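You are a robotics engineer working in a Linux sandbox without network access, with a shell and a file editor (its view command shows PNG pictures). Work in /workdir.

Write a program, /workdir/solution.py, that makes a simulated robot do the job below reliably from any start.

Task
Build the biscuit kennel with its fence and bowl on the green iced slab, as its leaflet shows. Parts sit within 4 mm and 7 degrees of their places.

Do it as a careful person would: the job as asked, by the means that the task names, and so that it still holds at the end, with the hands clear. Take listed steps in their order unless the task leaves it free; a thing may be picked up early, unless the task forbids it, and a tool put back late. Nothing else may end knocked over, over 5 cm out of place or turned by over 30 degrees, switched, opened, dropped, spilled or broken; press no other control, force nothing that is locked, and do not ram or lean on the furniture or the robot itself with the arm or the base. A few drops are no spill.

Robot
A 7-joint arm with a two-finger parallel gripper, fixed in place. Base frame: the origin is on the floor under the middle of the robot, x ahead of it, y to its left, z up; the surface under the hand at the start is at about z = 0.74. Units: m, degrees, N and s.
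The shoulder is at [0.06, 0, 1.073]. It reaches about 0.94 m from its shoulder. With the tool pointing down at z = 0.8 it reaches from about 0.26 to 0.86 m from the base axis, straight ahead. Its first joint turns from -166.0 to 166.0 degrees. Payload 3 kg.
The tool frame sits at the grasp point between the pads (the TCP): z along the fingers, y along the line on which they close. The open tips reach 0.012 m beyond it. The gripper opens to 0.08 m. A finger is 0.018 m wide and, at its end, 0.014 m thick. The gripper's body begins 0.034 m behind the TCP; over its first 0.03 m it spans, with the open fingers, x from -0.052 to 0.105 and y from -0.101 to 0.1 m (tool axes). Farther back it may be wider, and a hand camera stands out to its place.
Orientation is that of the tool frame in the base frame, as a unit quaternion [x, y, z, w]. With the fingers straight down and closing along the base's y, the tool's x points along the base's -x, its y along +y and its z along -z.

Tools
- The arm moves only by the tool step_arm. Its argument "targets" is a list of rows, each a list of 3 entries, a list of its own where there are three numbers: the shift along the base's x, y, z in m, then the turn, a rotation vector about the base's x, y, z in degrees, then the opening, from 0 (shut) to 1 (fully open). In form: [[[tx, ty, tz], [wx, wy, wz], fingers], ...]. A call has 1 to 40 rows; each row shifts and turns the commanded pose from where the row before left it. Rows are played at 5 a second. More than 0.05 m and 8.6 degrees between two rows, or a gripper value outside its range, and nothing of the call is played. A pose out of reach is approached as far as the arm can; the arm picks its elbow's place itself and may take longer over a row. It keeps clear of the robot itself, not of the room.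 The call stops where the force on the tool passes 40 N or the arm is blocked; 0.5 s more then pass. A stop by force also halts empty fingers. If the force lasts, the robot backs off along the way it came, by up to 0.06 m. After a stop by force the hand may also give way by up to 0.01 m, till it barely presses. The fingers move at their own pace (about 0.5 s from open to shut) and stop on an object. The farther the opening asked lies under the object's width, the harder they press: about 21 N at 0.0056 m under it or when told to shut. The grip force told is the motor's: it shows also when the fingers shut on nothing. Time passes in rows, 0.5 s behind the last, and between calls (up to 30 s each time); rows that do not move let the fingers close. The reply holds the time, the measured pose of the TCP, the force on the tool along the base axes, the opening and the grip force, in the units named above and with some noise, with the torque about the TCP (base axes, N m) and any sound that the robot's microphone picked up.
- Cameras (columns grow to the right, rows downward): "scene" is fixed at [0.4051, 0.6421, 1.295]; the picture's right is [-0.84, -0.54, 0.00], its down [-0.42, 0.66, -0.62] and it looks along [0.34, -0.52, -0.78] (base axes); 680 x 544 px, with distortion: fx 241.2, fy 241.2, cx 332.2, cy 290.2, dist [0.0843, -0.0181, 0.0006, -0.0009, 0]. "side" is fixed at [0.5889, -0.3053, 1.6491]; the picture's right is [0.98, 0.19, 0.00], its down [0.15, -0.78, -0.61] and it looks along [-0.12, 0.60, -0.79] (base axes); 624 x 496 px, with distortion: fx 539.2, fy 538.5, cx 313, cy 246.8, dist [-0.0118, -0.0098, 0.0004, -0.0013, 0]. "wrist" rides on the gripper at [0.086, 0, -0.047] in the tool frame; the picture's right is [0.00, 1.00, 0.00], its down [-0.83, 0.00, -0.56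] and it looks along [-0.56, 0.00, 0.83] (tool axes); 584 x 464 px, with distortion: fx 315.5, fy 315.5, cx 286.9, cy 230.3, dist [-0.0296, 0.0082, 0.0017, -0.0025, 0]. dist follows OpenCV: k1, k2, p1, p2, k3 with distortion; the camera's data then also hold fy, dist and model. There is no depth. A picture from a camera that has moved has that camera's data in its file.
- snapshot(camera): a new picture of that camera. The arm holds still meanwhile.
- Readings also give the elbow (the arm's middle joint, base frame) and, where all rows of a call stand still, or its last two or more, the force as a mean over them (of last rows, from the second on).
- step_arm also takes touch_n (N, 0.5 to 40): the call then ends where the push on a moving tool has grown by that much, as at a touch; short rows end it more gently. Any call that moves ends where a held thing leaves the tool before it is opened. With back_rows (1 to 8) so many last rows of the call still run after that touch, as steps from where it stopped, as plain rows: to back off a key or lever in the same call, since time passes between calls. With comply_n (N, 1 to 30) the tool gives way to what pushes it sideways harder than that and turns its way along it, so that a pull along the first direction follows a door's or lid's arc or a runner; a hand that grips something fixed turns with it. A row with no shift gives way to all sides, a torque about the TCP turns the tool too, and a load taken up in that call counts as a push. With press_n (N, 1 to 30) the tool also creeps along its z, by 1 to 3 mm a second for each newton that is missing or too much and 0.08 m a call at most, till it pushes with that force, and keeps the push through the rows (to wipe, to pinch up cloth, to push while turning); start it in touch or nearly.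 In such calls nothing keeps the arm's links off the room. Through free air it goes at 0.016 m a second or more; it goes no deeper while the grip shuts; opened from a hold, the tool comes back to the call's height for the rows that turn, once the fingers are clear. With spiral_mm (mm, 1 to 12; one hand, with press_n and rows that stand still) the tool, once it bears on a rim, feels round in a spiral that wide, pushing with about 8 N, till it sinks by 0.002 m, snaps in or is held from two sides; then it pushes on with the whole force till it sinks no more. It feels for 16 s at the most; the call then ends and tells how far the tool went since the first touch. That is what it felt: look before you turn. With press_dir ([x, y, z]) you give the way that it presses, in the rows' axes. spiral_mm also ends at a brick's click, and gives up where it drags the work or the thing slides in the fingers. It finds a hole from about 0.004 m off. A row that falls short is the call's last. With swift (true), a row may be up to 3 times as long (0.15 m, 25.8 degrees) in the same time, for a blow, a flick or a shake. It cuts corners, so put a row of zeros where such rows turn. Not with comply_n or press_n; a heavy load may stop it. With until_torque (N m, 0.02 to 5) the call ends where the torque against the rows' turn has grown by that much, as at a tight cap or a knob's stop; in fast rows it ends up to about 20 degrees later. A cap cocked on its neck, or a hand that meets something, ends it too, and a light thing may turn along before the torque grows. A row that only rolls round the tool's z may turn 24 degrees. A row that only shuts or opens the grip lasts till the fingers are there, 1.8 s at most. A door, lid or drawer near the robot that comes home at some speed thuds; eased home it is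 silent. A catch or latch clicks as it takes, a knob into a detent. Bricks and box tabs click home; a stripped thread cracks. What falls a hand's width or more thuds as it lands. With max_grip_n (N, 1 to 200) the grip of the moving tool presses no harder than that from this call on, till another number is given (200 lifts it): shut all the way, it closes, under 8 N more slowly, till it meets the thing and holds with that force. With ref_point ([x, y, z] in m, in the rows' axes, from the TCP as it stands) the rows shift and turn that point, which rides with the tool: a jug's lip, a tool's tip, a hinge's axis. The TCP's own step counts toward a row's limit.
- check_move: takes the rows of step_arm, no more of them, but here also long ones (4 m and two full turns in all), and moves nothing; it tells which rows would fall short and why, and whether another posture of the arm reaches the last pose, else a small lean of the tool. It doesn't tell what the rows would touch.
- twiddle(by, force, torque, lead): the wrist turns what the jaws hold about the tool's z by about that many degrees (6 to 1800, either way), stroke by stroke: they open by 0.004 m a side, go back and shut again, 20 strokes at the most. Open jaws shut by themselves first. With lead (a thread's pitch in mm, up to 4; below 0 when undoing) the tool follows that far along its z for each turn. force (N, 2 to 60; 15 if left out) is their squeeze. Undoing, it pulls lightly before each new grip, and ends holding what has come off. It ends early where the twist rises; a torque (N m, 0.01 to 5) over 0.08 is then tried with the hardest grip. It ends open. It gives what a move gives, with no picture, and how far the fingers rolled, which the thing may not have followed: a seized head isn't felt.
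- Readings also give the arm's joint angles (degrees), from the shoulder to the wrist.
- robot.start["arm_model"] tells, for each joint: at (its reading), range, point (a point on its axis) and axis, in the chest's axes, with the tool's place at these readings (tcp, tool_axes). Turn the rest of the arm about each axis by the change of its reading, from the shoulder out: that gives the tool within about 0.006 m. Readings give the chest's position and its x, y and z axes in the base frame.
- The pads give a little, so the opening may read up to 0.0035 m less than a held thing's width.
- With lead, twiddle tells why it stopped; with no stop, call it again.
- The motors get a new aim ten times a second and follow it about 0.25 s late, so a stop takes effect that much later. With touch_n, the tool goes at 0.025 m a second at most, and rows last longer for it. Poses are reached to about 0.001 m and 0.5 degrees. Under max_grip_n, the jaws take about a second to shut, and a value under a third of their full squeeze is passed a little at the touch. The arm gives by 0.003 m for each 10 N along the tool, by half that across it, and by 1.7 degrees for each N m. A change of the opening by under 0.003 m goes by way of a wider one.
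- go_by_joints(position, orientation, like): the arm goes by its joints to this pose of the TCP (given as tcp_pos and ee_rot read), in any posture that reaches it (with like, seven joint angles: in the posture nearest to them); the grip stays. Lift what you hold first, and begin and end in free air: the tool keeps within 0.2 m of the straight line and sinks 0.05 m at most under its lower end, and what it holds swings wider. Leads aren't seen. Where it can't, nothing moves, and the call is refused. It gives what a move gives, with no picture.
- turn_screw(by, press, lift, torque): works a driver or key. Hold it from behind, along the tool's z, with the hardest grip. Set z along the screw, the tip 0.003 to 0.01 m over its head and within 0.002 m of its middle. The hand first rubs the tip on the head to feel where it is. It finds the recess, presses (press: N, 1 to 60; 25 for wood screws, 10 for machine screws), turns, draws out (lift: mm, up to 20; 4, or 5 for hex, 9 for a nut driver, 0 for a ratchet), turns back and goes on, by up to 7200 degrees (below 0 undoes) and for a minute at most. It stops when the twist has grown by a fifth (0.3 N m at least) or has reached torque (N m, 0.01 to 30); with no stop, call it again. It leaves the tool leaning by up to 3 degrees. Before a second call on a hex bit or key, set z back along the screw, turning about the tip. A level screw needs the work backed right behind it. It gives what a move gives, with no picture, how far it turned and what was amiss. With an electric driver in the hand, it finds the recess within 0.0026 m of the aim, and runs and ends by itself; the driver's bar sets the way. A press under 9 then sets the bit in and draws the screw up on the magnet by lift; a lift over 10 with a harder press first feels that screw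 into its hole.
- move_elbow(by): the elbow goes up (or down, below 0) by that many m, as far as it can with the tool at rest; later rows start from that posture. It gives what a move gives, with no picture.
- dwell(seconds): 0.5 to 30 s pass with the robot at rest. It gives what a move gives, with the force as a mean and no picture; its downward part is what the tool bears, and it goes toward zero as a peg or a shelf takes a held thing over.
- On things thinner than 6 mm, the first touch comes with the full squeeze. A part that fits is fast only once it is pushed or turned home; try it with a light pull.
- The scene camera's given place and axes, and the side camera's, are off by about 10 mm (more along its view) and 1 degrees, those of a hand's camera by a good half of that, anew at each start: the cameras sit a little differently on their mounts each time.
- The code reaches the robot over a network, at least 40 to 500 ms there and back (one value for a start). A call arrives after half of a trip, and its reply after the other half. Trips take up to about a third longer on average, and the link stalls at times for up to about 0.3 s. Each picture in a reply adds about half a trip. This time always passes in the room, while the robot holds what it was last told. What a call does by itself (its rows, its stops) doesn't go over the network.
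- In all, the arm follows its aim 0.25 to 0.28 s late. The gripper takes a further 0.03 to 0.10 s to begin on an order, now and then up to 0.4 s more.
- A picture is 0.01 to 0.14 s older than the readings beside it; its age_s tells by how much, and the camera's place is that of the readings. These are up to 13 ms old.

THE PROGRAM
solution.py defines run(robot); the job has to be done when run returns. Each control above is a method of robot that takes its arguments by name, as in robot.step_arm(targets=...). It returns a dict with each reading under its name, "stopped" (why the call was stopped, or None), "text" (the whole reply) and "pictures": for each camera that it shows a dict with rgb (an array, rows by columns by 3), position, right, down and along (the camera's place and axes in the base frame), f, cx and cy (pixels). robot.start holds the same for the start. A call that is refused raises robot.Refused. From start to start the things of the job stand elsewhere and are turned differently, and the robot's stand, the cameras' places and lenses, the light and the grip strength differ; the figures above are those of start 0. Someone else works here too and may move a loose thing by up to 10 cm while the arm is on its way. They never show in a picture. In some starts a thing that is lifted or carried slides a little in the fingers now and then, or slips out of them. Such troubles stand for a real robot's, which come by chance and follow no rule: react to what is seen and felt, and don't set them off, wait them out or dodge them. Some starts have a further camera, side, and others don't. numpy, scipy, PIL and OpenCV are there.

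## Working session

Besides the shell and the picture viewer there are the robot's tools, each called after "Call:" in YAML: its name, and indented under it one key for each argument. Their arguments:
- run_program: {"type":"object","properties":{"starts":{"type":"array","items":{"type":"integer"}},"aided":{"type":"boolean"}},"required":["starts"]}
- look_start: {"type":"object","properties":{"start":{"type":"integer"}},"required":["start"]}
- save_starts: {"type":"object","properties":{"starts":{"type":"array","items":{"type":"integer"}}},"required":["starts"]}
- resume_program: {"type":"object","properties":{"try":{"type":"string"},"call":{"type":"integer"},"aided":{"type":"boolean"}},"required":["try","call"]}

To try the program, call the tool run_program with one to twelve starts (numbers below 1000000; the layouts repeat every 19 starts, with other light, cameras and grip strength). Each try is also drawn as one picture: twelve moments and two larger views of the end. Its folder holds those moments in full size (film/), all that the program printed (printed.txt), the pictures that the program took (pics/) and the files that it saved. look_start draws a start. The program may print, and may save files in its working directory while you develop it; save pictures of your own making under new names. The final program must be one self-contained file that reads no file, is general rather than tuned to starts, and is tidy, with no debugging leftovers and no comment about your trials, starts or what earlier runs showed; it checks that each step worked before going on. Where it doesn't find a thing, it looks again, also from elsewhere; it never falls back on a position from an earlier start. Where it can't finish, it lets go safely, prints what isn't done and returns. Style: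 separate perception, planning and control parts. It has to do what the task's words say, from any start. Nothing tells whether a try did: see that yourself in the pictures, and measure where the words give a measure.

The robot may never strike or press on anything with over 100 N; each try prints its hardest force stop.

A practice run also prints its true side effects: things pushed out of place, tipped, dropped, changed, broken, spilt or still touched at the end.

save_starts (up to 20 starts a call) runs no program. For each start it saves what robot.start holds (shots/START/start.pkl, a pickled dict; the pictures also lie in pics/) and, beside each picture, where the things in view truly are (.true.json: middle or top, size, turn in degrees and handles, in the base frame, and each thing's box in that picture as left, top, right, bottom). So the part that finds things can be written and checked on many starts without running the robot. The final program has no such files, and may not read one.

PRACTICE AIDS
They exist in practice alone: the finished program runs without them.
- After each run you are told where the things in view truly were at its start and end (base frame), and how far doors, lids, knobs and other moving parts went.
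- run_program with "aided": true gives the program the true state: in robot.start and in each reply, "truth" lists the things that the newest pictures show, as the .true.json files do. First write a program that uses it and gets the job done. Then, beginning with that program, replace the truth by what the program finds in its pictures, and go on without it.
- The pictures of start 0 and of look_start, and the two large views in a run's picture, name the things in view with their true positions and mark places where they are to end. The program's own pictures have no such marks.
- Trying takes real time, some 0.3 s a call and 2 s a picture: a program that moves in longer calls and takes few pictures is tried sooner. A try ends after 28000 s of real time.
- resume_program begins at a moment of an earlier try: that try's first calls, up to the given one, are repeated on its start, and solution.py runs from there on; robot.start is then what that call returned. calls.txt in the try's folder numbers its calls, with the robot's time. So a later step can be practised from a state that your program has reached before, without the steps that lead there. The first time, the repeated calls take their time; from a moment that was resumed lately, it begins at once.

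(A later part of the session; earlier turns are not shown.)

```bash
cd /workdir; sed -n 331,600p dev/src/30_planning*; cat dev/dbg.py; cat dev/build.sh dev/strip.py
```

```text
        self.reach = reach
        self.hemmed_in = None       # the place of a part that is being freed
        self.drags = 0              # how many have been tried since a part was last lifted

    # ---- What to move next

    def next_transfer(self, seat, seats, things):
        """The transfer that fills the seat or, failing that, helps toward it.

        What has fallen on the slab is taken first, while there is most room around it.
        """
        def urgent(thing):
            hemmed_in = self.hemmed_in is not None and length(thing.middle - self.hemmed_in) < 15
            return hemmed_in or off_slab(*thing.middle[:2]) < 15 and not any(other.takes(thing) for other in seats)

        built = [thing for other in seats[:seats.index(seat)] for thing in things if other.takes(thing)]
        movable = [thing for thing in things if thing not in built]
        strays = sorted(filter(urgent, movable), key=lambda thing: -thing.middle[2])
        plans = (plan for parts in [[stray] for stray in strays] + [spare_parts(seat, seats, things)]
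                 for plan in self.proposals(seat, parts, movable, built))
        return next(filter(None, plans), None)

    def proposals(self, seat, parts, movable, built):
        """Transfers that move one of the parts or make room for that, each if it is possible, the most direct first."""
        things = movable + built

        def to_seat(part, others):
            places = equals(seat.kind, move(z=seat.drop) @ seat.pose, leaning=True)
            return self.transfer(part, places, others, seat) if part.kind is seat.kind else None

        def aside(thing):
            return self.set_aside(thing, without(things, thing))

        def blockers(part):
            rest = without(movable, part)
            return in_the_way(part, rest) + in_the_way(Thing(seat.kind, seat.pose), rest)

        def making_room_for(way):
            for part in parts:
                neighbours = [other for other in without(movable, part) if length(other.middle - part.middle) < 200]
                if neighbours and way(part, built):
                    for neighbour in sorted(neighbours, key=lambda other: length(other.middle - part.middle))[:4]:
                        if way(part, without(without(things, part), neighbour)):
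                            yield aside(neighbour)

        parts = sorted(parts, key=lambda part: (len(blockers(part)), part.off(seat.pose)[0]))
        for candidate in parts:
            for blocker in blockers(candidate):
                yield from map(aside, in_the_way(blocker, without(movable, blocker)) + [blocker])
            yield to_seat(candidate, without(things, candidate))
        yield from making_room_for(to_seat)
        yield from map(aside, parts)
        yield from making_room_for(self.set_aside)
        for part in parts:
            if self.drags < 5 and (drag := self.drag(part, without(things, part))):
                self.hemmed_in, self.drags = apply(drag.path[-1], part.kind.middle), self.drags + 1
                yield drag
        for part in parts:
            if built and part.quality > 0.6 and self.set_aside(part, without(movable, part)):
                self.hemmed_in = part.middle
                yield aside(built[-1])

    def set_aside(self, thing, others):
        """The best way to set a thing down at a free place, in the handiest turn that it can be brought into."""
        plans = (self.transfer(thing, self.parking(thing, stand, others), others) for stand in thing.kind.stands)
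        return next(filter(None, plans), None) if self.can_take(thing, others) else None

    def drag(self, thing, others):
        """The shortest drag after which a thing can be taken, or else one that gets it away from the kennel."""
        def trouble(tool):
            return self.reach.strain(tool) + crowding(*obstacles.gaps(tool, 0))

        def from_kennel(pose):
            return length(np.maximum(abs(apply(inverse(KENNEL) @ pose, kind.middle)[:2]) - 50, 0))

        kind, obstacles, ways = thing.kind, Obstacles(others), holds_on_floor(thing.kind, thing.pose)[:10]
        touches = [(cost + trouble(tool), inverse(thing.pose) @ tool) for cost, tool in top_touches(thing)]
        picks = [pick for cost, pick in sorted(touches, key=lambda entry: entry[0]) if cost < np.inf]
        best, farthest = None, from_kennel(thing.pose) + 8
        for path in slides(thing, Obstacles(others, apply(thing.pose, kind.corners)[:, 2].min() + 2.5)) if picks else ():
            pick = next((pick for pick in picks if all(trouble(pose @ pick) < np.inf for pose in path[::-4])), None)
            if pick is None:
                continue
            if any(self.taking(Thing(kind, path[-1]), hold, obstacles)[0] < 5 for hold in ways):
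                return Drag(thing, pick, path)
            if farthest < from_kennel(path[-1]) < 120:
                best, farthest = Drag(thing, pick, path), from_kennel(path[-1]) + 3
        return best

    def place_for(self, held, hold, places, others):
        """The best of the places for the thing in the fingers, as it is held now, or None."""
        return self.putting(held.kind, places, replace(hold, pose=inverse(held.pose)), Obstacles(others))[1]

    def wiggle(self, thing, tool, opening, others):
        """By what angle a held thing that sticks may be twisted to and fro about the vertical."""
        obstacles = Obstacles(others)
        for angle in (20, 10, 5) * (thing.kind in (BOWL, POST)):
            ends = [about(thing.middle, turn(z=way * angle)) @ tool for way in (-1, 1)]
            if all(self.reach.strain(end) + crowding(*obstacles.gaps(end, opening)) < np.inf for end in ends):
                return angle
        return 1.5

    def parking(self, thing, stand, others):
        """Free places on the board for a thing in a certain turn, with their costs.

        Where the turn is only a step toward a handier one, the cost of the next step counts as well.
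        """
        def standing(spot, heading, turned):
            floor = apply(turned, kind.corners - kind.middle)[:, 2].min()
            return move(*spot[:2], -floor) @ turn(z=heading) @ turned @ move(*-kind.middle)

        def headings(turned, span):
            return range(0, 1 if kind.round and turned is UPRIGHT else span, 30)

        def onward(parked):
            poses = [standing(parked.middle, heading, handier[0]) for heading in headings(handier[0], 360)]
            plan = self.transfer(parked, [equal for pose in poses for equal in equals(kind, pose)], others, ways=ways)
            return plan.cost if plan else 60

        kind, obstacles, found, tried = thing.kind, Obstacles(others, lowest=1), [], []
        topples = kind.topples and stand is kind.stands[1]
        handier = [other for other, this in zip(kind.stands, kind.stands[1:]) if this is stand and not topples]
        ways = holds_on_floor(kind, stand, *handier)[:16]
        for spot in lattice((-375, -135, 0), (375, 135, 0), 15):
            away = length((spot - thing.middle)[:2])
            if away < 40 or off_slab(*spot[:2]) < 40 or self.reach.posture(pointing(spot + (0, 0, 20), 90))[0] < 20:
                continue
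            for heading in headings(stand, 180 if stand is kind.stands[0] else 360):
                parked = Thing(kind, standing(spot, heading, stand))
                resting = toppled(parked) if topples else parked
                level = (ground(*apply(resting.pose, kind.corners)[:, :2].T) == 0).all()
                if level and (gap := obstacles.gap(resting)) > 5:
                    found.append((away / 300 + (30 - gap) / 8, parked))
        for cost, parked in sorted(found, key=lambda entry: entry[0]):
            if all(np.any(np.array(parked.off(pose)) > (90, 40)) for _, pose in tried):
                tried.append((cost + (onward(parked) if handier else 0), parked.pose))
                if sum(entry[0] < 60 for entry in tried) == 14:
                    break
        tried.sort(key=lambda entry: entry[0])
        return [equal for cost, pose in tried[:14] for equal in equals(kind, pose, cost)]

    # ---- How to hold it

    def cheapest(self, kind, poses, hold, obstacles, opening, heights):
        """Of these poses of a part, the one at which the hand holds it with the least trouble, and its cost."""
        ranked, tools = [], np.array([pose for _, pose in poses]).reshape(-1, 4, 4) @ hold.pose
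        for (cost, pose), tool, fit in zip(poses, tools, over_ground(tools, hold.leaving)):
            if fit:
                cost += (angle_between(tool[:3, 2], (0, 0, -1)) / 40) ** 2 + abs(self.reach.posture(tool)[2] + 20) / 400
                ranked.append((cost + max(self.reach.strain(move(z=z) @ tool) for z in heights), pose))
        best = np.inf, None
        for cost, pose in sorted(ranked, key=lambda entry: entry[0]):
            if cost >= best[0]:
                break
            tool = pose @ hold.pose
            cost += crowding(*obstacles.gaps(tool, opening(tool), opening(tool) - hold.width - 4))
            if cost < best[0]:
                eye = apply(tool, CAMERA + (0, 0, -40))
                cost += 3 * hidden(eye, apply(pose, kind.core[:12]), obstacles.things).mean()
                best = min(best, (cost, pose), key=lambda entry: entry[0])
        return best

    def taking(self, thing, hold, obstacles):
        """The best way to get a hold on a thing: its cost, the tool in the thing's frame and the opening."""
        def opening(tool):
            off_centre = (inverse(tool) @ thing.pose @ np.r_[0, 0, hold.pose[2, 3], 1])[1]
            return hold.opening(2 * abs(off_centre) if thing.kind in GABLES else 0)

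        stands = equals(thing.kind, thing.pose, leaning=True)
        cost, stand = self.cheapest(thing.kind, stands, hold, obstacles, opening, (0, 20))
        if stand is None:
            return np.inf, None, None
        return cost, inverse(thing.pose) @ stand @ hold.pose, opening(stand @ hold.pose)

    def putting(self, kind, places, hold, obstacles):
        return self.cheapest(kind, places, hold, obstacles, lambda _: hold.leaving, (0, kind.entry))

    def can_take(self, thing, others):
        obstacles = Obstacles(others)
        return any(self.taking(thing, hold, obstacles)[0] < np.inf for hold in holds(thing.kind))

    def transfer(self, thing, places, others, seat=None, ways=None):
        """The best way to bring a thing to one of the places with any hold, or with one of the given ways, or None."""
        obstacles, best = Obstacles(others), None
        for hold in ways or holds(thing.kind):
            limit = best.cost if best else np.inf
            if hold.cost >= limit:
                break
            taking, pick, opening = self.taking(thing, hold, obstacles)
            if hold.cost + taking < limit:
                putting, place = self.putting(thing.kind, places, hold, obstacles)
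                if hold.cost + taking + putting < limit:
                    best = Transfer(hold.cost + taking + putting, thing, hold, pick, opening, place, places, seat)
        return best

    # ---- Where to look from, and how to get there

    def viewpoint(self, target, heading, lean, height, obstacles):
        """A safe tool pose near that height whose camera sees the target clear of the fingers."""
        tool = pointing((0, 0, height), heading, lean)
        camera, sight = apply(tool, CAMERA), tool[:3, :3] @ (-0.45, 0, 1)
        tool = move(*(target - camera - sight * (target[2] - camera[2]) / sight[2])) @ tool
        for _ in range(60):
            tool = self.reach.drawn_in(tool, 15)
            if min(obstacles.gaps(tool, 80)) > 18:
                break
            tool = move(*unit((-tool[0, 3], -100 - tool[1, 3], 300)) * 5) @ tool
        return tool

    def lookouts(self, tool, opening, obstacles):
        """Two poses behind a grasp from which to see the part: a far one to the side and a near one in line."""
        near = self.reach.drawn_in(tool @ move(z=-45), 4)
        for aside, back in ((50, 100), (-50, 100), (25, 100), (-25, 100), (0, 100)):
            far = self.reach.drawn_in(tool @ move(y=aside, z=-back), 4)
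            if all(min(obstacles.gaps(pose, opening)) > 8 for pose in self.line(far, near)[:-1]):
                return far, near
        return self.reach.drawn_in(move(z=60) @ near, 4), near

    def line(self, start, end, step=30.0):
        """Poses from one to another, one to a row, that set off and arrive gently.  The wrist rolls the way it can."""
        (heading, lean), (end_heading, end_lean) = split_turn(start), split_turn(end)
        sweep = wrap(bearing(end[:3, 3] - self.reach.shoulder) - bearing(start[:3, 3] - self.reach.shoulder))
        roll = self.reach.posture(end)[2] - self.reach.posture(start)[2]
        spin = sweep - roll + wrap(end_heading - heading - sweep + roll)
        shift, tilt = end[:3, 3] - start[:3, 3], end_lean - lean
        rows = max(length(shift) / step, (abs(spin) + length(tilt)) / 8)
        count = int(np.ceil(max(1.5 * rows, np.sqrt(length(shift) * 15 / step), 1)))
        shares = np.arange(1, count + 1) / count
        return [move(*start[:3, 3] + s * shift) @ turn(*lean + s * tilt) @ turn(z=heading + s * spin) @ DOWN
                for s in 3 * shares ** 2 - 2 * shares ** 3]

    def crossing(self, start, end, step):
        """Poses from one to another that are in reach.  The tool goes upright if the wrist would bend back on the way."""
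        way = self.line(start, end, step)
        bends = [self.reach.posture(tool)[1] for tool in [start] + way]
        if min(bends) < min(bends[0], bends[-1], 8) - 3:
            stops = [start] + [pointing(tool[:3, 3], split_turn(tool)[0]) for tool in (start, end)] + [end]
            way = [tool for a, b in zip(stops, stops[1:]) for tool in self.line(a, b, step)]
        return [self.reach.drawn_in(tool, 3) for tool in way]

    def route(self, start, end, obstacles, opening, held=None, step=30.0):
        """Poses that lead up and across to over the end, no higher than it has to be.

        The pose of a held thing is given in the tool frame.
        """
        def clear(tool):
            if held:
                thing = Thing(held.kind, tool @ held.pose)
                if apply(thing.pose, held.kind.corners)[:, 2].min() < CARRY_HEIGHT or obstacles.gap(thing) < 12:
                    return False
            return tool[2, 3] > CARRY_HEIGHT + 15 and min(obstacles.gaps(tool, opening)) > 12

        for height in np.arange(min(start[2, 3], end[2, 3]), 480, 12):
            top = [self.reach.drawn_in(move(z=max(height - tool[2, 3], 0)) @ tool, 4) for tool in (start, end)]
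            across = self.crossing(*top, step)
            if all(clear(tool) for tool in [top[0]] + across):
                return self.line(start, top[0], step) + across
        raise Trouble('there is no clear way for the hand')


# ---------------------------------------------------------------------------------------------------- dev only
import pickle, sys, time, traceback
np.set_printoptions(suppress=True, precision=1, linewidth=200)
LIMIT, DROPS = 4200, {'closed gable': .05, 'doorway gable': .1, 'side wall': .1, 'roof': .25, 'ridge stick': .4, 'bowl': .4, 'post': .25, 'rail': .3}
class Recorder:
    def __init__(s, robot):
        s.r, s.start, s.Refused, s.n, s.b = robot, robot.start, robot.Refused, 0, None
        s.f = open('rec.pkl', 'wb'); s.clock = 0; s.stops = ''; s.fate = {}
        s.rng = np.random.default_rng(int(robot.start['pictures']['wrist']['rgb'].sum()))
        pickle.dump(dict(call='start', reply=robot.start), s.f)
    def inject(s, k, tag):
        sc = s.b.scout
        if not (sc.held and 'carry' in tag and 'travel' in tag and 'free_hand' not in tag): return None
        seat = s.b.empty_seats()[0]
        if seat.name in s.fate: return None
        s.fate[seat.name] = s.rng.random() < DROPS.get(seat.kind.name, 0)
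        if not s.fate[seat.name]: return None
        rows = k['targets']; i = int(s.rng.integers(len(rows) // 2, max(len(rows) - 3, len(rows) // 2 + 1))); op = (s.b.hold.width + 10) / 80
        r = s.r.step_arm(targets=(rows[:i] + [[a, b, op] for a, b, _ in rows[i:i + 3]])[:40])
        r = s.r.step_arm(targets=[[[0, 0, 0], [0, 0, 0], 0]] * 2)
        r['stopped'] = f'INJECTED drop at row {i}/{len(rows)}'
        return r
    def __getattr__(s, name):
        def call(**k):
            if s.clock > LIMIT: raise SystemError('dev time limit')
            tag = [f.name for f in traceback.extract_stack()[:-1]]; tag = tag[len(tag) - tag[::-1].index('run'):] if 'run' in tag else tag
            r = (name == 'step_arm' and s.inject(k, tag)) or getattr(s.r, name)(**k); s.n += 1
            e = dict(call=name, args=k, reply=r, tag=tag, n=s.n)
            if s.b:
                sc = s.b.scout
                e.update(board=s.b.reach.board, mount_error=sc.eye.mount_error, white=sc.eye.white, opening=s.b.arm.opening, told=s.b.arm.told,
                         things=[(t.kind.name, t.pose, any(q.takes(t) for q in s.b.seats)) for t in sc.things], held=sc.held and (sc.held.kind.name, sc.held.pose))
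            pickle.dump(e, s.f); s.f.flush()
            if 'clock' in r:
                s.clock = r['clock']
                st = [l for l in r['text'].split('\n') if l.startswith('stops so far')]
                if st and st[0] != s.stops: s.stops = st[0]; print(f'  !! call {s.n} t={s.clock:.0f} {tag} {st[0]} | {r["stopped"]}')
            return r
        return call
def show(t):
    return f"{t.kind.name} {t.pose[:3,3]} yaw {bearing(t.pose[:3,0]):.1f} tilt {angle_between(t.pose[:3,2],(0,0,1)):.1f} q {t.quality:.2f}"
real_run, RealBuilder = run, Builder
def run(robot):
    global DEBUG, print, Builder
    r = Recorder(robot); t0 = time.process_time(); DEBUG = True; log = open('log.txt', 'w'); real = print
    def print(*a): real(f'[{r.n}]', *a, file=log, flush=True)
    def Builder(robot): r.b = RealBuilder(robot); return r.b
    try: real_run(r)
    except Exception: traceback.print_exc(file=log)
    print('END', [s.name for s in r.b.empty_seats()][:1], 'clock', r.clock, 'calls', r.n, 'cpu', round(time.process_time() - t0)); print = real
#!/bin/bash
cd /workdir; cat dev/src/[0-9]*.py "$@" > solution.py; python -c "import ast;ast.parse(open('/workdir/solution.py').read())"; wc -l solution.py
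import re,sys,glob
out=[]
for f in sorted(glob.glob('/workdir/dev/src/[0-9]*.py')):
    for l in open(f):
        if re.match(r"\s*if DEBUG\b",l) or l.startswith('DEBUG = '): continue
        out.append(l)
s=''.join(out); assert 'DEBUG' not in s
open('/workdir/solution.py','w').write(s); import ast; ast.parse(s); print(len(out),'lines;',[(i+1,len(l)-1) for i,l in enumerate(out) if len(l)>121])
```

```bash
cd /workdir; sed -n 1,330p dev/src/20_perception*
```

```text
# ======================================================================================================================
# Perception
# ======================================================================================================================

# Colours after white balance: ranges of hue, saturation and brightness, each as (none, full, full, none).
ANY = -999, -998, 998, 999
COLOURS = {
    'lawn': [((62, 74, 120, 130), (0.28, 0.4, 2, 3), (0.04, 0.08, 2, 3))],
    'mint': [((60, 80, 170, 190), (0.09, 0.17, 2, 3), (0.04, 0.08, 2, 3))],
    'biscuit': [((2, 9, 27, 32), (0.58, 0.7, 2, 3), (0.06, 0.12, 2, 3))],
    'cocoa': [((-15, -3, 21, 27), (0.3, 0.42, 2, 3), (0.03, 0.07, 0.5, 0.62))],
    'red': [((-30, -18, 5, 11), (0.4, 0.55, 2, 3), (0.18, 0.3, 2, 3))],
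    'pink': [((-50, -38, -6, 2), (0.08, 0.16, 0.62, 0.72), (0.18, 0.28, 2, 3))],
    'carob': [(ANY, ANY, (-2, -1, 0.05, 0.1)), ((-25, -10, 20, 28), (0.12, 0.22, 2, 3), (-2, -1, 0.26, 0.4))],
    'white': [(ANY, (-2, -1, 0.24, 0.36), (0.12, 0.22, 2, 3))],
}
PART_COLOURS = 'mint', 'biscuit', 'cocoa', 'red', 'pink', 'carob'
ICING_GAP = {'mint': 5, 'red': 11, 'biscuit': 4, 'cocoa': 6}      # width of the white stripes in a colour
DEBUG = False
FOUND, SURE, PLAIN = 0.35, 0.72, 0.92       # qualities from which a thing counts as seen, borne out, and beyond doubt


def disc(radius):
    return cv2.getStructuringElement(cv2.MORPH_ELLIPSE, (2 * radius + 1,) * 2)


def sample(image, pixels):
    flat = pixels.reshape(-1, 2).astype(np.float32)
    rows = np.pad(flat, ((0, -len(flat) % 256 + 256), (0, 0))).reshape(-1, 256, 2)
    values = cv2.remap(image, rows, None, cv2.INTER_LINEAR)
    return values.reshape(-1, *image.shape[2:])[:len(flat)].reshape(*pixels.shape[:-1], *image.shape[2:])


class View:
    """A picture without its distortion.  `given` is the camera's pose as the robot tells it, in the base frame."""

    def __init__(self, picture, opening=0.0, white=(1, 1, 1)):
        self.lens = np.array([[picture['f'], 0, picture['cx']], [0, picture.get('fy', picture['f']), picture['cy']],
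                              [0, 0, 1]], float)
        self.size = picture['rgb'].shape[1::-1]
        source, _ = cv2.initUndistortRectifyMap(self.lens, np.array(picture.get('dist', np.zeros(5)), float), None,
                                                self.lens, self.size, cv2.CV_32FC2)
        self.valid = ((source > 2) & (source < np.subtract(self.size, 3))).all(axis=2).astype(np.uint8)
        rgb = cv2.remap(picture['rgb'].astype(np.float32) / 255, source, None, cv2.INTER_CUBIC,
                        borderMode=cv2.BORDER_REPLICATE)
        self.rgb = cv2.GaussianBlur(rgb.clip(0, 1), (0, 0), 0.7) / np.float32(white)
        self.given = frame(np.array([picture['right'], picture['down'], picture['along']]).T,
                           np.array(picture['position']) * 1000)
        self.opening, self.shades = opening, {}
        self.camera = self.tool = None              # in the board frame, once that is known

    def project(self, points):
        """Pixels of points that are given in the camera's frame."""
        return points[..., :2] / np.maximum(points[..., 2:], 1) * np.diag(self.lens)[:2] + self.lens[:2, 2]

    def shows(self, pixels):
        return sample(self.valid, pixels) > 0

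    def shade(self, colour, distance=None):
        """How much each pixel is of a colour.  With a distance, stripes that are seen from there are filled in."""
        gap = int(ICING_GAP.get(colour, 0) * self.lens[0, 0] / distance / 2 + 0.7) if distance else 0
        if (colour, gap) in self.shades:
            return self.shades[colour, gap]
        if gap:
            shade = self.shade(colour)
            if colour == 'mint':
                lawn = cv2.morphologyEx(self.shade('lawn'), cv2.MORPH_OPEN, disc(gap + 1))
                shade = cv2.subtract(shade, cv2.multiply(cv2.dilate(lawn, disc(2)), 3))
            shade = cv2.morphologyEx(shade, cv2.MORPH_CLOSE, disc(gap))
        else:
            hue, saturation, value = cv2.split(cv2.cvtColor(self.rgb, cv2.COLOR_RGB2HSV))
            channels = np.where(hue > 270, hue - 360, hue), saturation, value
            shade = 255 * np.max([np.min([np.minimum(ramp(c, a, b), ramp(c, e, d))
                                          for c, (a, b, d, e) in zip(channels, ranges)], axis=0)
                                  for ranges in COLOURS[colour]], axis=0)
        self.shades[colour, gap] = shade.astype(np.uint8)
        return self.shades[colour, gap]

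    def steep(self):
        """The pixels that look almost straight down, where a post's white top hides its stripes."""
        columns, rows = np.meshgrid(*((np.arange(n) - self.lens[k, 2]) / self.lens[k, k] for k, n in enumerate(self.size)))
        return -(np.dstack([columns, rows, np.ones_like(rows)]) @ self.camera[2, :3]) > 0.9 * np.sqrt(1 + columns ** 2 + rows ** 2)

    def covered(self, things, margin=0):
        """The pixels on which the things appear."""
        mask = np.zeros_like(self.valid)
        for thing in things:
            for solid in thing.kind.solids:
                corners = apply(inverse(self.camera) @ thing.pose, solid.corners)
                if corners[:, 2].min() > 10:
                    cv2.fillConvexPoly(mask, cv2.convexHull(self.project(corners).round().astype(np.int32)), 1)
        return cv2.dilate(mask, disc(margin)) > 0

    def hides(self, points, things):
        return hidden(self.camera[:3, 3], points, things + fingers(self.tool, self.opening))


def hidden(eye, points, things):
    """Which of the points lie behind the things, seen from the eye."""
    behind = np.zeros(len(points), bool)
    for thing in things:
        local = inverse(thing.pose)
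        start = apply(local, eye)
        rays = apply(local, points) - start
        span = np.linalg.norm(rays, axis=1)
        rays /= span[:, None]
        for solid in thing.kind.solids:
            middle = solid.middle - start
            near = np.flatnonzero(~behind & (middle @ middle - (rays @ middle) ** 2 < solid.radius ** 2))
            if len(near):
                slope = rays[near] @ solid.planes[:, :3].T + 1e-9
                cross = -(solid.planes[:, :3] @ start + solid.planes[:, 3] + 0.1) / slope
                enter = np.where(slope < 0, cross, 0).max(axis=1)
                leave = np.where(slope > 0, cross, np.inf).min(axis=1)
                behind[near] = np.minimum(leave, span[near] - 1.5) > enter
    return behind


@dataclass
class Edges:
    """Points on a thing's outline in one view, and where the picture has an edge for each."""
    points: np.ndarray              # in the thing's frame
    normals: np.ndarray             # outward, in the picture
    pixels: np.ndarray
    weights: np.ndarray             # zero where there is none


def outline(view, kind, pose):
    """Points along the outline of a thing at a pose in the camera's frame, with their normals and their solids."""
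    covered, found = {}, []
    for number, solid in enumerate(kind.solids):
        corners = apply(pose, solid.corners)
        if corners[:, 2].min() < 10:
            continue
        pixels = view.project(corners)
        start = cv2.convexHull(pixels.astype(np.float32), returnPoints=False)[:, 0]
        end = np.roll(start, -1)
        mask = covered.setdefault(solid.group, np.zeros_like(view.valid))
        cv2.fillConvexPoly(mask, np.round(pixels[start] * 16).astype(np.int32), 1, shift=4)
        sides = pixels[end] - pixels[start]
        spans = np.linalg.norm(sides, axis=1)
        marks = np.r_[0, np.cumsum(spans)]
        along = np.arange(1.25, marks[-1], 2.5)
        side = np.searchsorted(marks, along) - 1
        share = (along - marks[side]) / spans[side]
        near, far = share * corners[start[side], 2], (1 - share) * corners[end[side], 2]
        share = (near / (near + far))[:, None]
        points = solid.corners[start[side]] * (1 - share) + solid.corners[end[side]] * share
        found.append(np.c_[points, sides[side, ::-1] * (1, -1) / spans[side, None], np.full(len(side), number)])
    found = np.vstack(found + [np.zeros((0, 6))])
    points, normals, numbers = found[:, :3], found[:, 3:5], found[:, 5].astype(int)
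    pixels = view.project(apply(pose, points))
    keep = view.shows(pixels + 3 * normals) & view.shows(pixels - 3 * normals)
    groups = np.array([solid.group for solid in kind.solids])[numbers]
    for group, mask in covered.items():
        keep &= (groups != group) | (sample(mask, pixels + 2 * normals) == 0)
    return points[keep], normals[keep], numbers[keep]


def find_edges(view, thing, pose, reach, others):
    """For each visible point of the outline, the best edge within `reach` mm that has the right colour inside it."""
    kind = thing.kind
    points, normals, numbers = outline(view, kind, pose)
    visible = ~view.hides(apply(view.camera @ pose, points), others + [Thing(kind, view.camera @ pose)])
    points, normals, numbers = points[visible], normals[visible], numbers[visible]
    distance = length(apply(pose, kind.middle))
    steps = int(2 * max(reach * view.lens[0, 0] / distance, 2))
    offsets = np.arange(-steps - 8, steps + 9) / 2
    pixels = view.project(apply(pose, points))
    lines = pixels[:, None] + offsets[:, None] * normals[:, None]
    aside = normals[:, None, ::-1] * (1, -1)
    left, right = sample(view.rgb, lines + aside), sample(view.rgb, lines - aside)
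    profile = (left + right) / 2
    brightness = 0.25 + profile[:, 1:-1].max(axis=2)
    rise = np.linalg.norm(profile[:, 2:] - profile[:, :-2], axis=2)
    slant = np.linalg.norm(left - right, axis=2)[:, 1:-1] / 2
    shade = np.zeros(lines.shape[:2], np.float32)
    colours = np.array([solid.colour for solid in kind.solids])[numbers]
    for colour in set(colours):
        shade[colours == colour] = sample(view.shade(colour, distance), lines[colours == colour]) / 255
    if kind.colour != 'lawn':
        shade[colours == 'white'] *= 1 - sample(view.shade(kind.colour, distance), lines[colours == 'white']) / 255
    at = np.arange(8, len(offsets) - 8)
    inside = np.mean([shade[:, at - k] for k in (3, 5, 7)], axis=0)
    outside = np.mean([shade[:, at + k] for k in (3, 5, 7)], axis=0)
    before, peak, after = rise[:, at - 2], rise[:, at - 1], rise[:, at]
    strength = ramp(peak / brightness[:, at - 1], 0.015, 0.1) + peak
    score = (strength * inside * (1 - (0.65 if reach <= 2 else 0.95) * outside) * ramp(slant[:, at - 1] / (peak + 1e-6), 0.8, 0.4)
             * (peak >= before) * (peak > after))
    rows, best = np.arange(len(points)), (score * (1 - 0.4 * (offsets[at] / (steps / 2)) ** 2)).argmax(axis=1)
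    before, peak, after = before[rows, best], peak[rows, best], after[rows, best]
    shift = offsets[at][best] + (0.25 * (before - after) / np.minimum(before - 2 * peak + after, -1e-6)).clip(-0.5, 0.5)
    return Edges(points, normals, pixels + shift[:, None] * normals, ramp(score[rows, best], 0.05, 0.6))


def misfit(view, edges, pose):
    return ((view.project(apply(pose, edges.points)) - edges.pixels) * edges.normals).sum(axis=1)


def adjust(thing, views, seen_at, spread, reaches, others):
    """The numbers x, each within about its spread of zero, for which the poses seen_at(view, x) match the pictures."""
    x, prior = np.zeros(len(spread)), np.diag(1 / np.square(spread, dtype=float))
    for reach in reaches:
        found = [find_edges(view, thing, seen_at(view, x), reach, others) for view in views]
        weights = np.concatenate([edges.weights * 30 / (30 + edges.weights.sum()) for edges in found])
        scale = np.concatenate([np.full(len(edges.weights), max(0.6, 0.3 * reach * view.lens[0, 0] / length(
            apply(seen_at(view, x), thing.kind.middle)))) for view, edges in zip(views, found)])

        def errors(values):
            return np.concatenate([misfit(view, edges, seen_at(view, values)) for view, edges in zip(views, found)])

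        start, error = x, errors(x)
        slopes = np.array([errors(x + step) - error for step in np.eye(len(x)) * 0.01]).T / 0.01
        for _ in range(6):
            trust = weights / (1 + ((error + slopes @ (x - start)) / scale) ** 2) ** 2 / (1.5 * scale) ** 2
            weighted = slopes.T * trust
            x = start - np.linalg.solve(weighted @ slopes + prior, weighted @ error + prior @ start)
    return x


def colouring(thing, views, others):
    """For the points of the thing's body that the views can see, how much they show its colour."""
    core, others, shades = apply(thing.pose, thing.kind.core), others + [Thing(thing.kind.trim, thing.pose)], [[]]
    for view in views:
        pixels = view.project(apply(inverse(view.camera), core))
        shade = view.shade(thing.kind.colour, length(thing.middle - view.camera[:3, 3]))
        shades.append(sample(shade, pixels[view.shows(pixels) & ~view.hides(core, others)]) / 255)
    return np.concatenate(shades)


def judge(thing, views, others, slack=0.6):
    """How well the pictures show the thing at its pose: by its colour, and by edges along all sides of its outline."""
    edged, counts = [0], [0.01]
    for view in views:
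        pose = inverse(view.camera) @ thing.pose
        edges = find_edges(view, thing, pose, 2, others)
        limit = np.maximum(1.2, slack * view.lens[0, 0] / apply(pose, edges.points)[:, 2])
        met = edges.normals[(edges.weights > 0.1) & (abs(misfit(view, edges, pose)) < limit)]
        edged.append(np.trace(np.linalg.solve(edges.normals.T @ edges.normals + np.eye(2), met.T @ met)) / 2)
        counts.append(len(edges.weights))
    coloured = colouring(thing, views, others)
    usual = {POST: 0.5, STICK: 0.4}.get(thing.kind, 0.75)           # white stripes hardly show on the white board
    return float(coloured.sum() / (len(coloured) + 3) * np.average(edged, weights=counts) / usual)


def supported(thing, others):
    """Whether the thing could rest at its pose: not sunk into the ground, and borne on all sides of its middle."""
    cloud = apply(thing.pose, thing.kind.cloud)
    gaps = np.min([cloud[:, 2] - TABLE] + [other.distance(cloud) for other in others], axis=0)
    feet = cloud[gaps < 3, :2] - apply(thing.pose, thing.kind.core).mean(axis=0)[:2]
    sunk = np.mean(cloud[:, 2] < ground(*cloud[:, :2].T) - 3)
    return sunk < 0.05 and (feet @ lathe([(1, 0)])[:, :2].T).max(axis=0, initial=-99).min() > -3


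def borrowed(thing, views, others):
    """The share of a thing's picture in which its colour may as well be that of one of the others."""
    alike, core = [other for other in others if other.kind.colour == thing.kind.colour], apply(thing.pose, thing.kind.core)
    return np.mean([sample(np.uint8(view.covered(alike)), view.project(apply(inverse(view.camera), core))).mean()
                    for view in views] or [0])


def mouth_up(bowl, views):
    """The bowl, turned so that its z axis leaves its mouth: the end that looks much darker inside than at its rim."""
    if bowl.pose[2, 2] < 0:
        bowl = Thing(BOWL, bowl.pose @ about(BOWL.middle, OVERTURNED), bowl.quality)
    rim, mouth = lathe([(13.6, 18), (14.2, 18)]), lathe([(4, 18), (8, 18)])
    votes = 0
    for view, side in itertools.product(views, (1, -1)):
        pose = inverse(view.camera) @ bowl.pose @ (UPRIGHT if side > 0 else about(BOWL.middle, OVERTURNED))
        if angle_between(pose[:3, 2], -pose[:3, 3]) < 60:
            inner, outer = (np.median(sample(view.rgb, view.project(apply(pose, ring)))) for ring in (mouth, rim))
            votes += side * (1 if inner < 0.5 * outer + 0.004 else -1)
    return bowl if votes >= 0 else Thing(BOWL, bowl.pose @ about(BOWL.middle, OVERTURNED), bowl.quality)


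def settled(thing):
    """Takes the noise out of the tilt of a thing that rests in one of its usual ways."""
    kind, pose = thing.kind, thing.pose
    if kind.round and abs(pose[2, 2]) < 0.7:
        across = unit(np.cross((0, 0, 1), pose[:3, 2]))
        pose = frame(np.c_[np.cross(across, pose[:3, 2]), across, pose[:3, 2]], pose[:3, 3])
    for rest, flip in itertools.product(kind.rests + kind.stands[1:2], [UPRIGHT] + kind.flips):
        up = pose[:3, :3] @ (rest @ flip)[2, :3]
        if angle_between(up, (0, 0, 1)) < min(5, 150 / kind.radius):
            pose = about(thing.middle, swing(up, (0, 0, 1))) @ pose
    return Thing(kind, pose, thing.quality)


def refine(thing, views, others, spread=(6, 6, 3, 4, 4, 6), reaches=None, pivot=None, slack=0.6):
    """The thing at the pose near its own that fits the views best.  The spread is given in the pivot's axes."""
    pivot = move(*thing.middle) if pivot is None else pivot
    rest, reaches = inverse(pivot) @ thing.pose, reaches or (3 + thing.kind.radius / 8, 6, 4, 2, 1.5)
    x = adjust(thing, views, lambda view, x: inverse(view.camera) @ pivot @ twist(x) @ rest, spread, reaches, others)
    # The stick's stripes hold the fit wherever it starts along its axis, so the places along there are compared.
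    slides = np.linspace(-12, 12, 21) if thing.kind is STICK else [0]
    fits = [Thing(thing.kind, pivot @ twist(x) @ rest @ move(z=slide)) for slide in slides]
    for fit in fits:
        fit.quality = judge(fit, views, others, slack)
    return max(fits, key=lambda fit: fit.quality)


class Votes:
    """For each cell of the space over the table, what the views say about its colour."""
    CELL, LOW, SHAPE = 3.0, np.array([-444.0, -228.0, TABLE]), (310, 146, 52)

    def __init__(self, views, known):
        self.counts, self.known = np.zeros((*self.SHAPE[::-1], len(PART_COLOURS) + 3), np.uint8), known
        for view in views:
            taken = view.covered(known, 2)
            shades = [(view.shade(colour, view.camera[2, 3] * (0.5 if colour in ('biscuit', 'cocoa') else 1)) > 127)
                      for colour in PART_COLOURS]
            bare = ~np.any(shades, axis=0) & ~taken
            labels = np.dstack([shade & ~taken for shade in shades] + [~bare, bare, bare & ~view.steep()])
            labels = labels * (view.valid * ~view.covered(fingers(view.tool, view.opening)))[..., None]
            grid = view.lens @ (inverse(view.camera) @ move(*self.LOW))[:3] * (self.CELL, self.CELL, self.CELL, 1)
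            for z in range(self.SHAPE[2]):
                plane = np.c_[grid[:, :2], grid[:, 2] * z + grid[:, 3]]
                self.counts[z] += cv2.warpPerspective(labels, plane, self.SHAPE[:2],
                                                      flags=cv2.INTER_NEAREST | cv2.WARP_INVERSE_MAP)

    def cells(self, points):
        """The cells in which points lie, counted from a border of one cell around the space."""
        return np.round((points - self.LOW) / self.CELL + 1).astype(int).clip(0, np.add(self.SHAPE, 1))

    @cached_property
    def tops(self):
        """For each column of cells, the height of the known things around it."""
        tops = np.zeros(np.add(self.SHAPE, 2)[1::-1], np.float32)
```

```bash
cd /workdir; sed -n 331,700p dev/src/20_perception*
```

```text
        for thing in [SLAB] + self.known:
            points = apply(thing.pose, thing.kind.cloud)
            x, y, _ = self.cells(points).T
            np.maximum.at(tops, (y, x), points[:, 2])
        return cv2.dilate(tops, disc(2))

    def filled(self, colour):
        """The share of the views that see the colour in a cell.  One that sees another part there counts little."""
        own, parts, bare = (self.counts[..., n].astype(np.float32)
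                            for n in (PART_COLOURS.index(colour), -3, -1 if colour == 'mint' else -2))
        return own / (own + 0.2 * (parts - own) + (2 if colour in ('mint', 'red', 'carob') else 6) * bare + 1)

    def resting(self, kind, rests, count):
        """The likeliest poses of things of a kind that rest in these ways, on the ground or on a holder."""
        filled = self.filled(kind.colour)
        rows, columns = np.nonzero(cv2.dilate(filled.max(axis=0), disc(2)) > 0.4)
        flat = self.LOW[:2] + self.CELL * np.c_[columns, rows]
        filled = np.pad(filled, 32)
        strides = np.array(filled.strides[::-1]) // filled.itemsize
        filled = filled.ravel()
        found = []
        for rest, lift in itertools.product(rests, (0, 7)):
            floor = apply(rest, kind.corners - kind.middle)[:, 2].min()
            places = np.c_[flat, ground(*flat.T) + lift - floor]
            cells = (np.round((places - self.LOW) / self.CELL).astype(int) + 32) @ strides
            span = 1 if kind.round and rest is UPRIGHT else 360 if rest is not UPRIGHT else 180
            for heading in np.arange(0, span, min(30, 400 / kind.radius)):
                turned = turn(z=heading) @ rest
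                core, halo = (np.round(apply(turned, points - kind.middle) / self.CELL).astype(int) @ strides
                              for points in (kind.core, kind.halo))
                halo = halo[apply(turned, kind.halo - kind.middle)[:, 2] > floor]
                likely = np.arange(len(cells))
                for some_core in (core[:4], core[:16]):
                    likely = likely[filled[cells[likely, None] + some_core].mean(axis=1) > 0.25]
                scores = (filled[cells[likely, None] + core].mean(axis=1)
                          - filled[cells[likely, None] + halo].mean(axis=1))
                found += [(score, places[cell], turned) for score, cell in zip(scores, likely) if score > 0.12]
        return self.best(kind, found, count, 0.4 * kind.radius + 6, 180)

    def tumbled(self, kind, count):
        """The likeliest poses of a thing that may lie in any way, found by improving many chance poses."""
        filled, chance = self.filled(kind.colour), np.random.default_rng(0)
        cells = (self.LOW + self.CELL * lattice((0, 0, 0), np.subtract(self.SHAPE, 1), 1).astype(np.float32))
        filled[(cells[:, 2] < ground(cells[:, 0], cells[:, 1]) - 1).reshape(self.SHAPE).T] = -1
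        odds = np.maximum(filled.T.ravel() - 0.3, 0).astype(float) ** 4 + 1e-15
        filled, probes = np.pad(filled, 1, constant_values=-1), np.vstack([kind.core, kind.halo]) - kind.middle

        def score(places, axes):
            points = places[:, None] + probes @ axes.transpose(0, 2, 1)
            x, y, z = self.cells(points).T
            inside, outside = np.split(filled[z, y, x], [len(kind.core)])
            afloat = (points[..., 2].T - self.tops[y, x])[:len(kind.core)].min(axis=0)
            return inside.mean(axis=0) - outside.clip(0).mean(axis=0) - 0.5 * ramp(afloat, 8, 40)

        places = cells[chance.choice(len(cells), 600, p=odds / odds.sum())].astype(float)
        axes = Rotation.from_quat(chance.normal(size=(len(places), 4))).as_matrix()
        scores = score(places, axes)
        for size in np.geomspace(0.5, 0.03, 120):
            moved = places + chance.normal(size=places.shape) * size * kind.radius * 0.3
            turned = Rotation.from_rotvec(chance.normal(size=places.shape) * size * 0.7).as_matrix() @ axes
            trial = score(moved, turned)
            better = trial > scores
            places[better], axes[better], scores[better] = moved[better], turned[better], trial[better]
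        found = [(score, place, frame(turned, (0, 0, 0))) for score, place, turned in zip(scores, places, axes)]
        return self.best(kind, found, count, 10, 15)

    def best(self, kind, found, count, distance, angle):
        """Of poses given as score, middle and turn, the best that differ by the distance or the angle."""
        tried, chosen = [], []
        for score, place, turned in sorted(found, key=lambda entry: -entry[0])[:4000]:
            guess = Thing(kind, move(*place) @ turned @ move(*-kind.middle), score)
            if all(length(place - other) > distance or angle < 180 and guess.off(pose)[1] > angle
                   for other, pose in tried):
                tried.append((place, guess.pose))
                chosen += [guess] * (not any(overlap(guess, thing) for thing in self.known))
            if len(chosen) == count or score < 0.12:
                break
        return chosen


def overlap(one, other):
    """Whether two things take up the same room."""
    inside = other.distance(apply(one.pose, one.kind.core)) < 1
    return inside.mean() > 0.15 or length(one.middle - other.middle) < 8


def in_the_way(thing, others):
    """Those of the other things that are in a thing's place or over it, the highest first."""
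    column = np.vstack([apply(move(z=z) @ thing.pose, some(thing.kind.cloud, 600)) for z in range(0, 140, 3)])
    met = [other for other in others if length((other.middle - thing.middle)[:2]) < 160
           and other.distance(column).min() < -2]
    return sorted(met, key=lambda other: -other.middle[2])


def views_of(thing, views, others, count=4):
    """The views that show the most of a thing."""
    core = apply(thing.pose, thing.kind.core[:30])
    others = others + [Thing(thing.kind.trim, thing.pose)]

    def worth(view):
        points = apply(inverse(view.camera), core)
        shown = view.shows(view.project(points))
        return (shown & ~view.hides(core, others)).mean() / length(points.mean(axis=0)) if shown.any() else 0

    ranked = sorted(((worth(view), view) for view in views), key=lambda entry: -entry[0])
    return [view for value, view in ranked[:count] if value > 0]


class Stocktaking:
    """Works out from a set of views where the parts of the kit are, given what was known before."""

    def __init__(self, views, seats):
        self.views, self.seats, self.kit, self.found = views, seats, [seat.kind for seat in seats], []

    def wants(self, kind):
        """How many more things of a kind there are.  The two gables are told apart at the end."""
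        kinds = GABLES if kind in GABLES else (kind,)
        return sum(other in kinds for other in self.kit) - sum(thing.kind in kinds for thing in self.found)

    def admits(self, thing):
        return self.wants(thing.kind) > 0 and not any(overlap(thing, other) for other in self.found)

    def fit(self, guess, others, spread=(6, 6, 3, 4, 4, 6)):
        """The guess, fitted to the views that show it best.  A pose in which nothing could rest counts less."""
        others = [BOARD, SLAB] + others
        views = views_of(guess, self.views, others)
        thing = settled(refine(guess, views, others, spread)) if views else Thing(guess.kind, guess.pose, 0)
        if thing.kind in GABLES:
            thing.quality = max(judge(Thing(kind, thing.pose), views, others) for kind in GABLES)
        if thing.kind is BOWL:
            thing = mouth_up(thing, views)
        thing.quality *= 1 if supported(thing, others) else 0.7
        if DEBUG == 2: print('   ', round(guess.quality, 2), show(thing), supported(thing, others))
        return thing

    def check(self, known):
        """Takes over the known things that the views bear out or can't see, and returns the doubtful ones.

        A seated part has been measured from close by, so it takes plain evidence to overturn that.  One that lies
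        under other seated parts hardly shows, and is borne out by them.
        """
        seated = [thing for seat in self.seats[::-1] for thing in known if seat.takes(thing)]
        doubtful = []
        for thing in seated + [thing for thing in known if thing not in seated]:
            others = [BOARD, SLAB] + without(known, thing)
            views = views_of(thing, self.views, others)
            coloured = colouring(thing, views, others)
            if len(coloured) < len(thing.kind.core):
                self.found.append(thing)
                continue
            old = judge(thing, views, others, slack=1.2 if thing in seated else 0.6)
            new = self.fit(thing, without(known, thing))
            if DEBUG == 2: print('      known', round(old, 2), round(coloured.mean(), 2), len(coloured))
            if thing in seated and (old > FOUND or in_the_way(thing, [t for t in self.found if t in seated])):
                self.found.append(new if new.quality > max(PLAIN, old + 0.3) else thing)
            elif max(old, new.quality) > SURE:
                self.found.append(new if new.quality > old + 0.15 else thing)
            elif coloured.mean() > 0.5:
                doubtful += [new, Thing(thing.kind, thing.pose, max(old + 0.15, 0.5))]
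        return doubtful

    def seek(self, guesses_of, spread):
        """Takes in the new things that are beyond doubt, and returns the doubtful ones."""
        kinds, doubtful = [kind for kind in dict.fromkeys(self.kit) if self.wants(kind)], []
        if kinds:
            votes = Votes(self.views, list(self.found))
            for guess in sorted((g for kind in kinds for g in guesses_of(votes, kind)), key=lambda g: -g.quality):
                if self.admits(guess):
                    thing = self.fit(guess, self.found, spread)
                    upright = thing.pose[2, :3] @ thing.kind.rests[0][2, :3] > 0.998
                    if upright:
                        thing.quality += 0.1
                    else:
                        thing.quality *= 1 - borrowed(thing, views_of(thing, self.views, self.found), self.found) / 2
                    (self.found if upright and thing.quality > PLAIN and self.admits(thing) else doubtful).append(thing)
        return doubtful

    def tell_gables_apart(self, known):
        """A gable that has not moved keeps its kind.  Of the others, the one that looks more open has the doorway."""
        def openness(thing):
            others = [BOARD, SLAB] + without(self.found, thing)
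            closed, doorway = (judge(Thing(kind, thing.pose), views_of(thing, self.views, others), others)
                               for kind in GABLES)
            return doorway - closed

        gables, kinds = [thing for thing in self.found if thing.kind in GABLES], [k for k in GABLES if k in self.kit]
        for thing, old in itertools.product(list(gables), known):
            if old.kind in kinds and thing in gables and overlap(thing, old):
                thing.kind = old.kind
                gables.remove(thing)
                kinds.remove(old.kind)
        gables.sort(key=openness)
        if len(gables) == 1 and openness(gables[0]) > 0:
            kinds.reverse()
        for thing, kind in zip(gables, kinds):
            thing.kind = kind

    def take(self, known):
        """First the things known before, then those that stand as they should, then those that lie in other ways.

        A part that has fallen into a seat is half hidden by its neighbours, and is looked for there by name.
        """
        def upright(votes, kind):
            return votes.resting(kind, kind.rests[:1], 4 + 2 * self.wants(kind))

        def fallen(votes, kind):
            return votes.resting(kind, kind.rests[1:], 3) + votes.tumbled(kind, 4 + 3 * self.wants(kind))

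        doubtful = self.check(known) + self.seek(upright, (6, 6, 3, 4, 4, 6)) + self.seek(fallen, (6, 6, 6, 10, 10, 10))
        guesses = [Thing(seat.kind, seat.pose) for seat in self.seats] * bool(known)
        fits = [self.fit(guess, self.found) for guess in guesses if self.admits(guess)]
        doubtful += [thing for thing in fits if thing.quality > 0.5]
        for thing in sorted(doubtful, key=lambda thing: -thing.quality):
            if thing.quality > FOUND and self.admits(thing):
                self.found.append(thing)
        self.tell_gables_apart(known)
        return self.found


def refine_held(held, view, others):
    """The thing in the fingers, with its pose in the tool frame.  It may have slid or swung between the pads."""
    spread = 3 if held.kind is STICK else 0.4, 1, 1.5, 0.7, 1.5, 2 if held.kind is ROOF else 0.7
    best = None
    for slide, tip in ((0, 0), (6, 0), (0, 10), (0, -10), (12, 0), (-6, 0), (5, 20), (5, -20), (5, 35), (5, -35)):
        guess = Thing(held.kind, view.tool @ move(z=slide) @ turn(y=tip) @ held.pose)
        seen = refine(guess, [view], others, spread, (5, 3, 3, 2, 1.5, 1), view.tool, slack=1.2)
        if best is None or seen.quality > best.quality + 0.25:
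            best = seen
        if best.quality > SURE:
            break
    return Thing(held.kind, inverse(view.tool) @ best.pose, best.quality)


def spot_slab(view, height):
    """The rough pose of the board in the base frame, if the view shows the slab lying at about that height."""
    cell, low, size = 3.0, np.array([-200.0, -1000.0, height]), (450, 667)
    plane = view.lens @ (inverse(view.given) @ move(*low))[:3, [0, 1, 3]] * (cell, cell, 1)
    green = cv2.warpPerspective(view.shade('lawn') * view.valid, plane, size, flags=cv2.WARP_INVERSE_MAP) > 127
    green &= lattice((0, 0), np.subtract(size, 1), 1).reshape(*size, 2).transpose(1, 0, 2) @ plane[2, :2] > -plane[2, 2]
    best = None
    for contour in cv2.findContours(green.astype(np.uint8), cv2.RETR_EXTERNAL, cv2.CHAIN_APPROX_SIMPLE)[0]:
        middle, sides, heading = cv2.minAreaRect(contour)
        off = abs(np.log((np.sort(sides)[::-1] + 1) * cell / LAWN_SIZE)).max()
        off += max(0.0, 0.75 - cv2.contourArea(contour) / (np.prod(sides) + 1))
        if off < 0.3 and (best is None or off < best[0]):
            best = off, low + (*np.multiply(middle, cell), 0), heading + 90 * (sides[1] > sides[0])
    if best is None:
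        return None
    _, place, heading = best
    heading += 180 * (abs(wrap(heading + 90 - bearing(place))) > 90)        # the leaflet stands on the far side
    return move(*place) @ turn(z=heading) @ move(-LAWN_MIDDLE[0], -LAWN_MIDDLE[1], -LAWN)


class Eye:
    """The wrist camera, with what has been learnt about its mount and its colours."""

    def __init__(self, robot, arm):
        self.robot, self.arm = robot, arm
        self.mounts, self.mount_error, self.white = [], np.eye(4), np.ones(3)

    def look(self):
        view = View(self.robot.snapshot(camera='wrist')['pictures']['wrist'], self.arm.opening, self.white)
        self.mounts.append(inverse(self.arm.reading) @ view.given)
        return self.locate(view)

    def locate(self, view):
        mount = np.median(self.mounts, axis=0)
        given = inverse(self.arm.reach.board) @ view.given
        view.camera, view.tool = given @ self.mount_error, given @ inverse(frame(mount[:3, :3], mount[:3, 3]))
        return view

    def balance(self, views):
        """Takes the bare board around the slab for white."""
        flat = lattice((-200, -90), (170, 150), 6)
        board = np.c_[flat, np.zeros(len(flat))][off_slab(*flat.T) > 5]
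        pixels = [view.project(apply(inverse(view.camera), board)) for view in views]
        rgb = np.vstack([sample(view.rgb, p[view.shows(p)]) for view, p in zip(views, pixels)])
        top = rgb.max(axis=1)
        tint = np.median(rgb[(rgb.min(axis=1) > 0.65 * top) & (top > 0.4) & (top < 0.97)], axis=0)
        self.white = self.white * tint / tint.mean()
        for view in views:
            view.rgb, view.shades = view.rgb / np.float32(tint / tint.mean()), {}

    def follow_slab(self, views, things):
        """Moves the board frame along if the views show that the slab has been shifted.  Returns the shift."""
        before = judge(SLAB, views, things)
        if before > PLAIN:
            return np.eye(4)
        seen = refine(SLAB, views, things, (5, 5, 0.01, 0.01, 0.01, 3), (12, 8, 6, 4, 2, 1.5))
        if seen.quality < FOUND:
            rough = refine(Thing(BARE_SLAB, np.eye(4)), views, [], (20, 20, 0.01, 0.01, 0.01, 5), (40, 25, 15, 8, 4))
            things = [Thing(t.kind, rough.pose @ t.pose) if off_slab(*t.middle[:2]) < 0 else t for t in things]
            seen = refine(Thing(SLAB.kind, rough.pose), views, things, (5, 5, 0.01, 0.01, 0.01, 3), (8, 6, 4, 2, 1.5))
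        if seen.quality < max(0.6, before + 0.2):
            return np.eye(4)
        if DEBUG: print('   SLAB MOVED', difference(np.eye(4), seen.pose), before, seen.quality)
        self.arm.reach.board = self.arm.reach.board @ seen.pose
        for view in views:
            self.locate(view)
        return seen.pose

    def calibrate(self, views):
        """Finds the board's pose and the camera's mount from views of the slab.  Tells how well they then fit."""
        for kind, reaches in ((BARE_SLAB, (30, 15, 8, 4)), (SLAB.kind, (5, 3, 2, 1.5, 1.5))):
            x = adjust(Thing(kind, np.eye(4)), views, lambda view, x: inverse(view.camera @ twist(x[6:])) @ twist(x[:6]),
                       (20, 20, 20, 0.01, 0.01, 5, 8, 8, 10, 1, 1, 1), reaches, [])
            self.arm.reach.board = self.arm.reach.board @ twist(x[:6])
            self.mount_error = self.mount_error @ twist(x[6:])
            for view in views:
                self.locate(view)
        return judge(SLAB, views, [])
```

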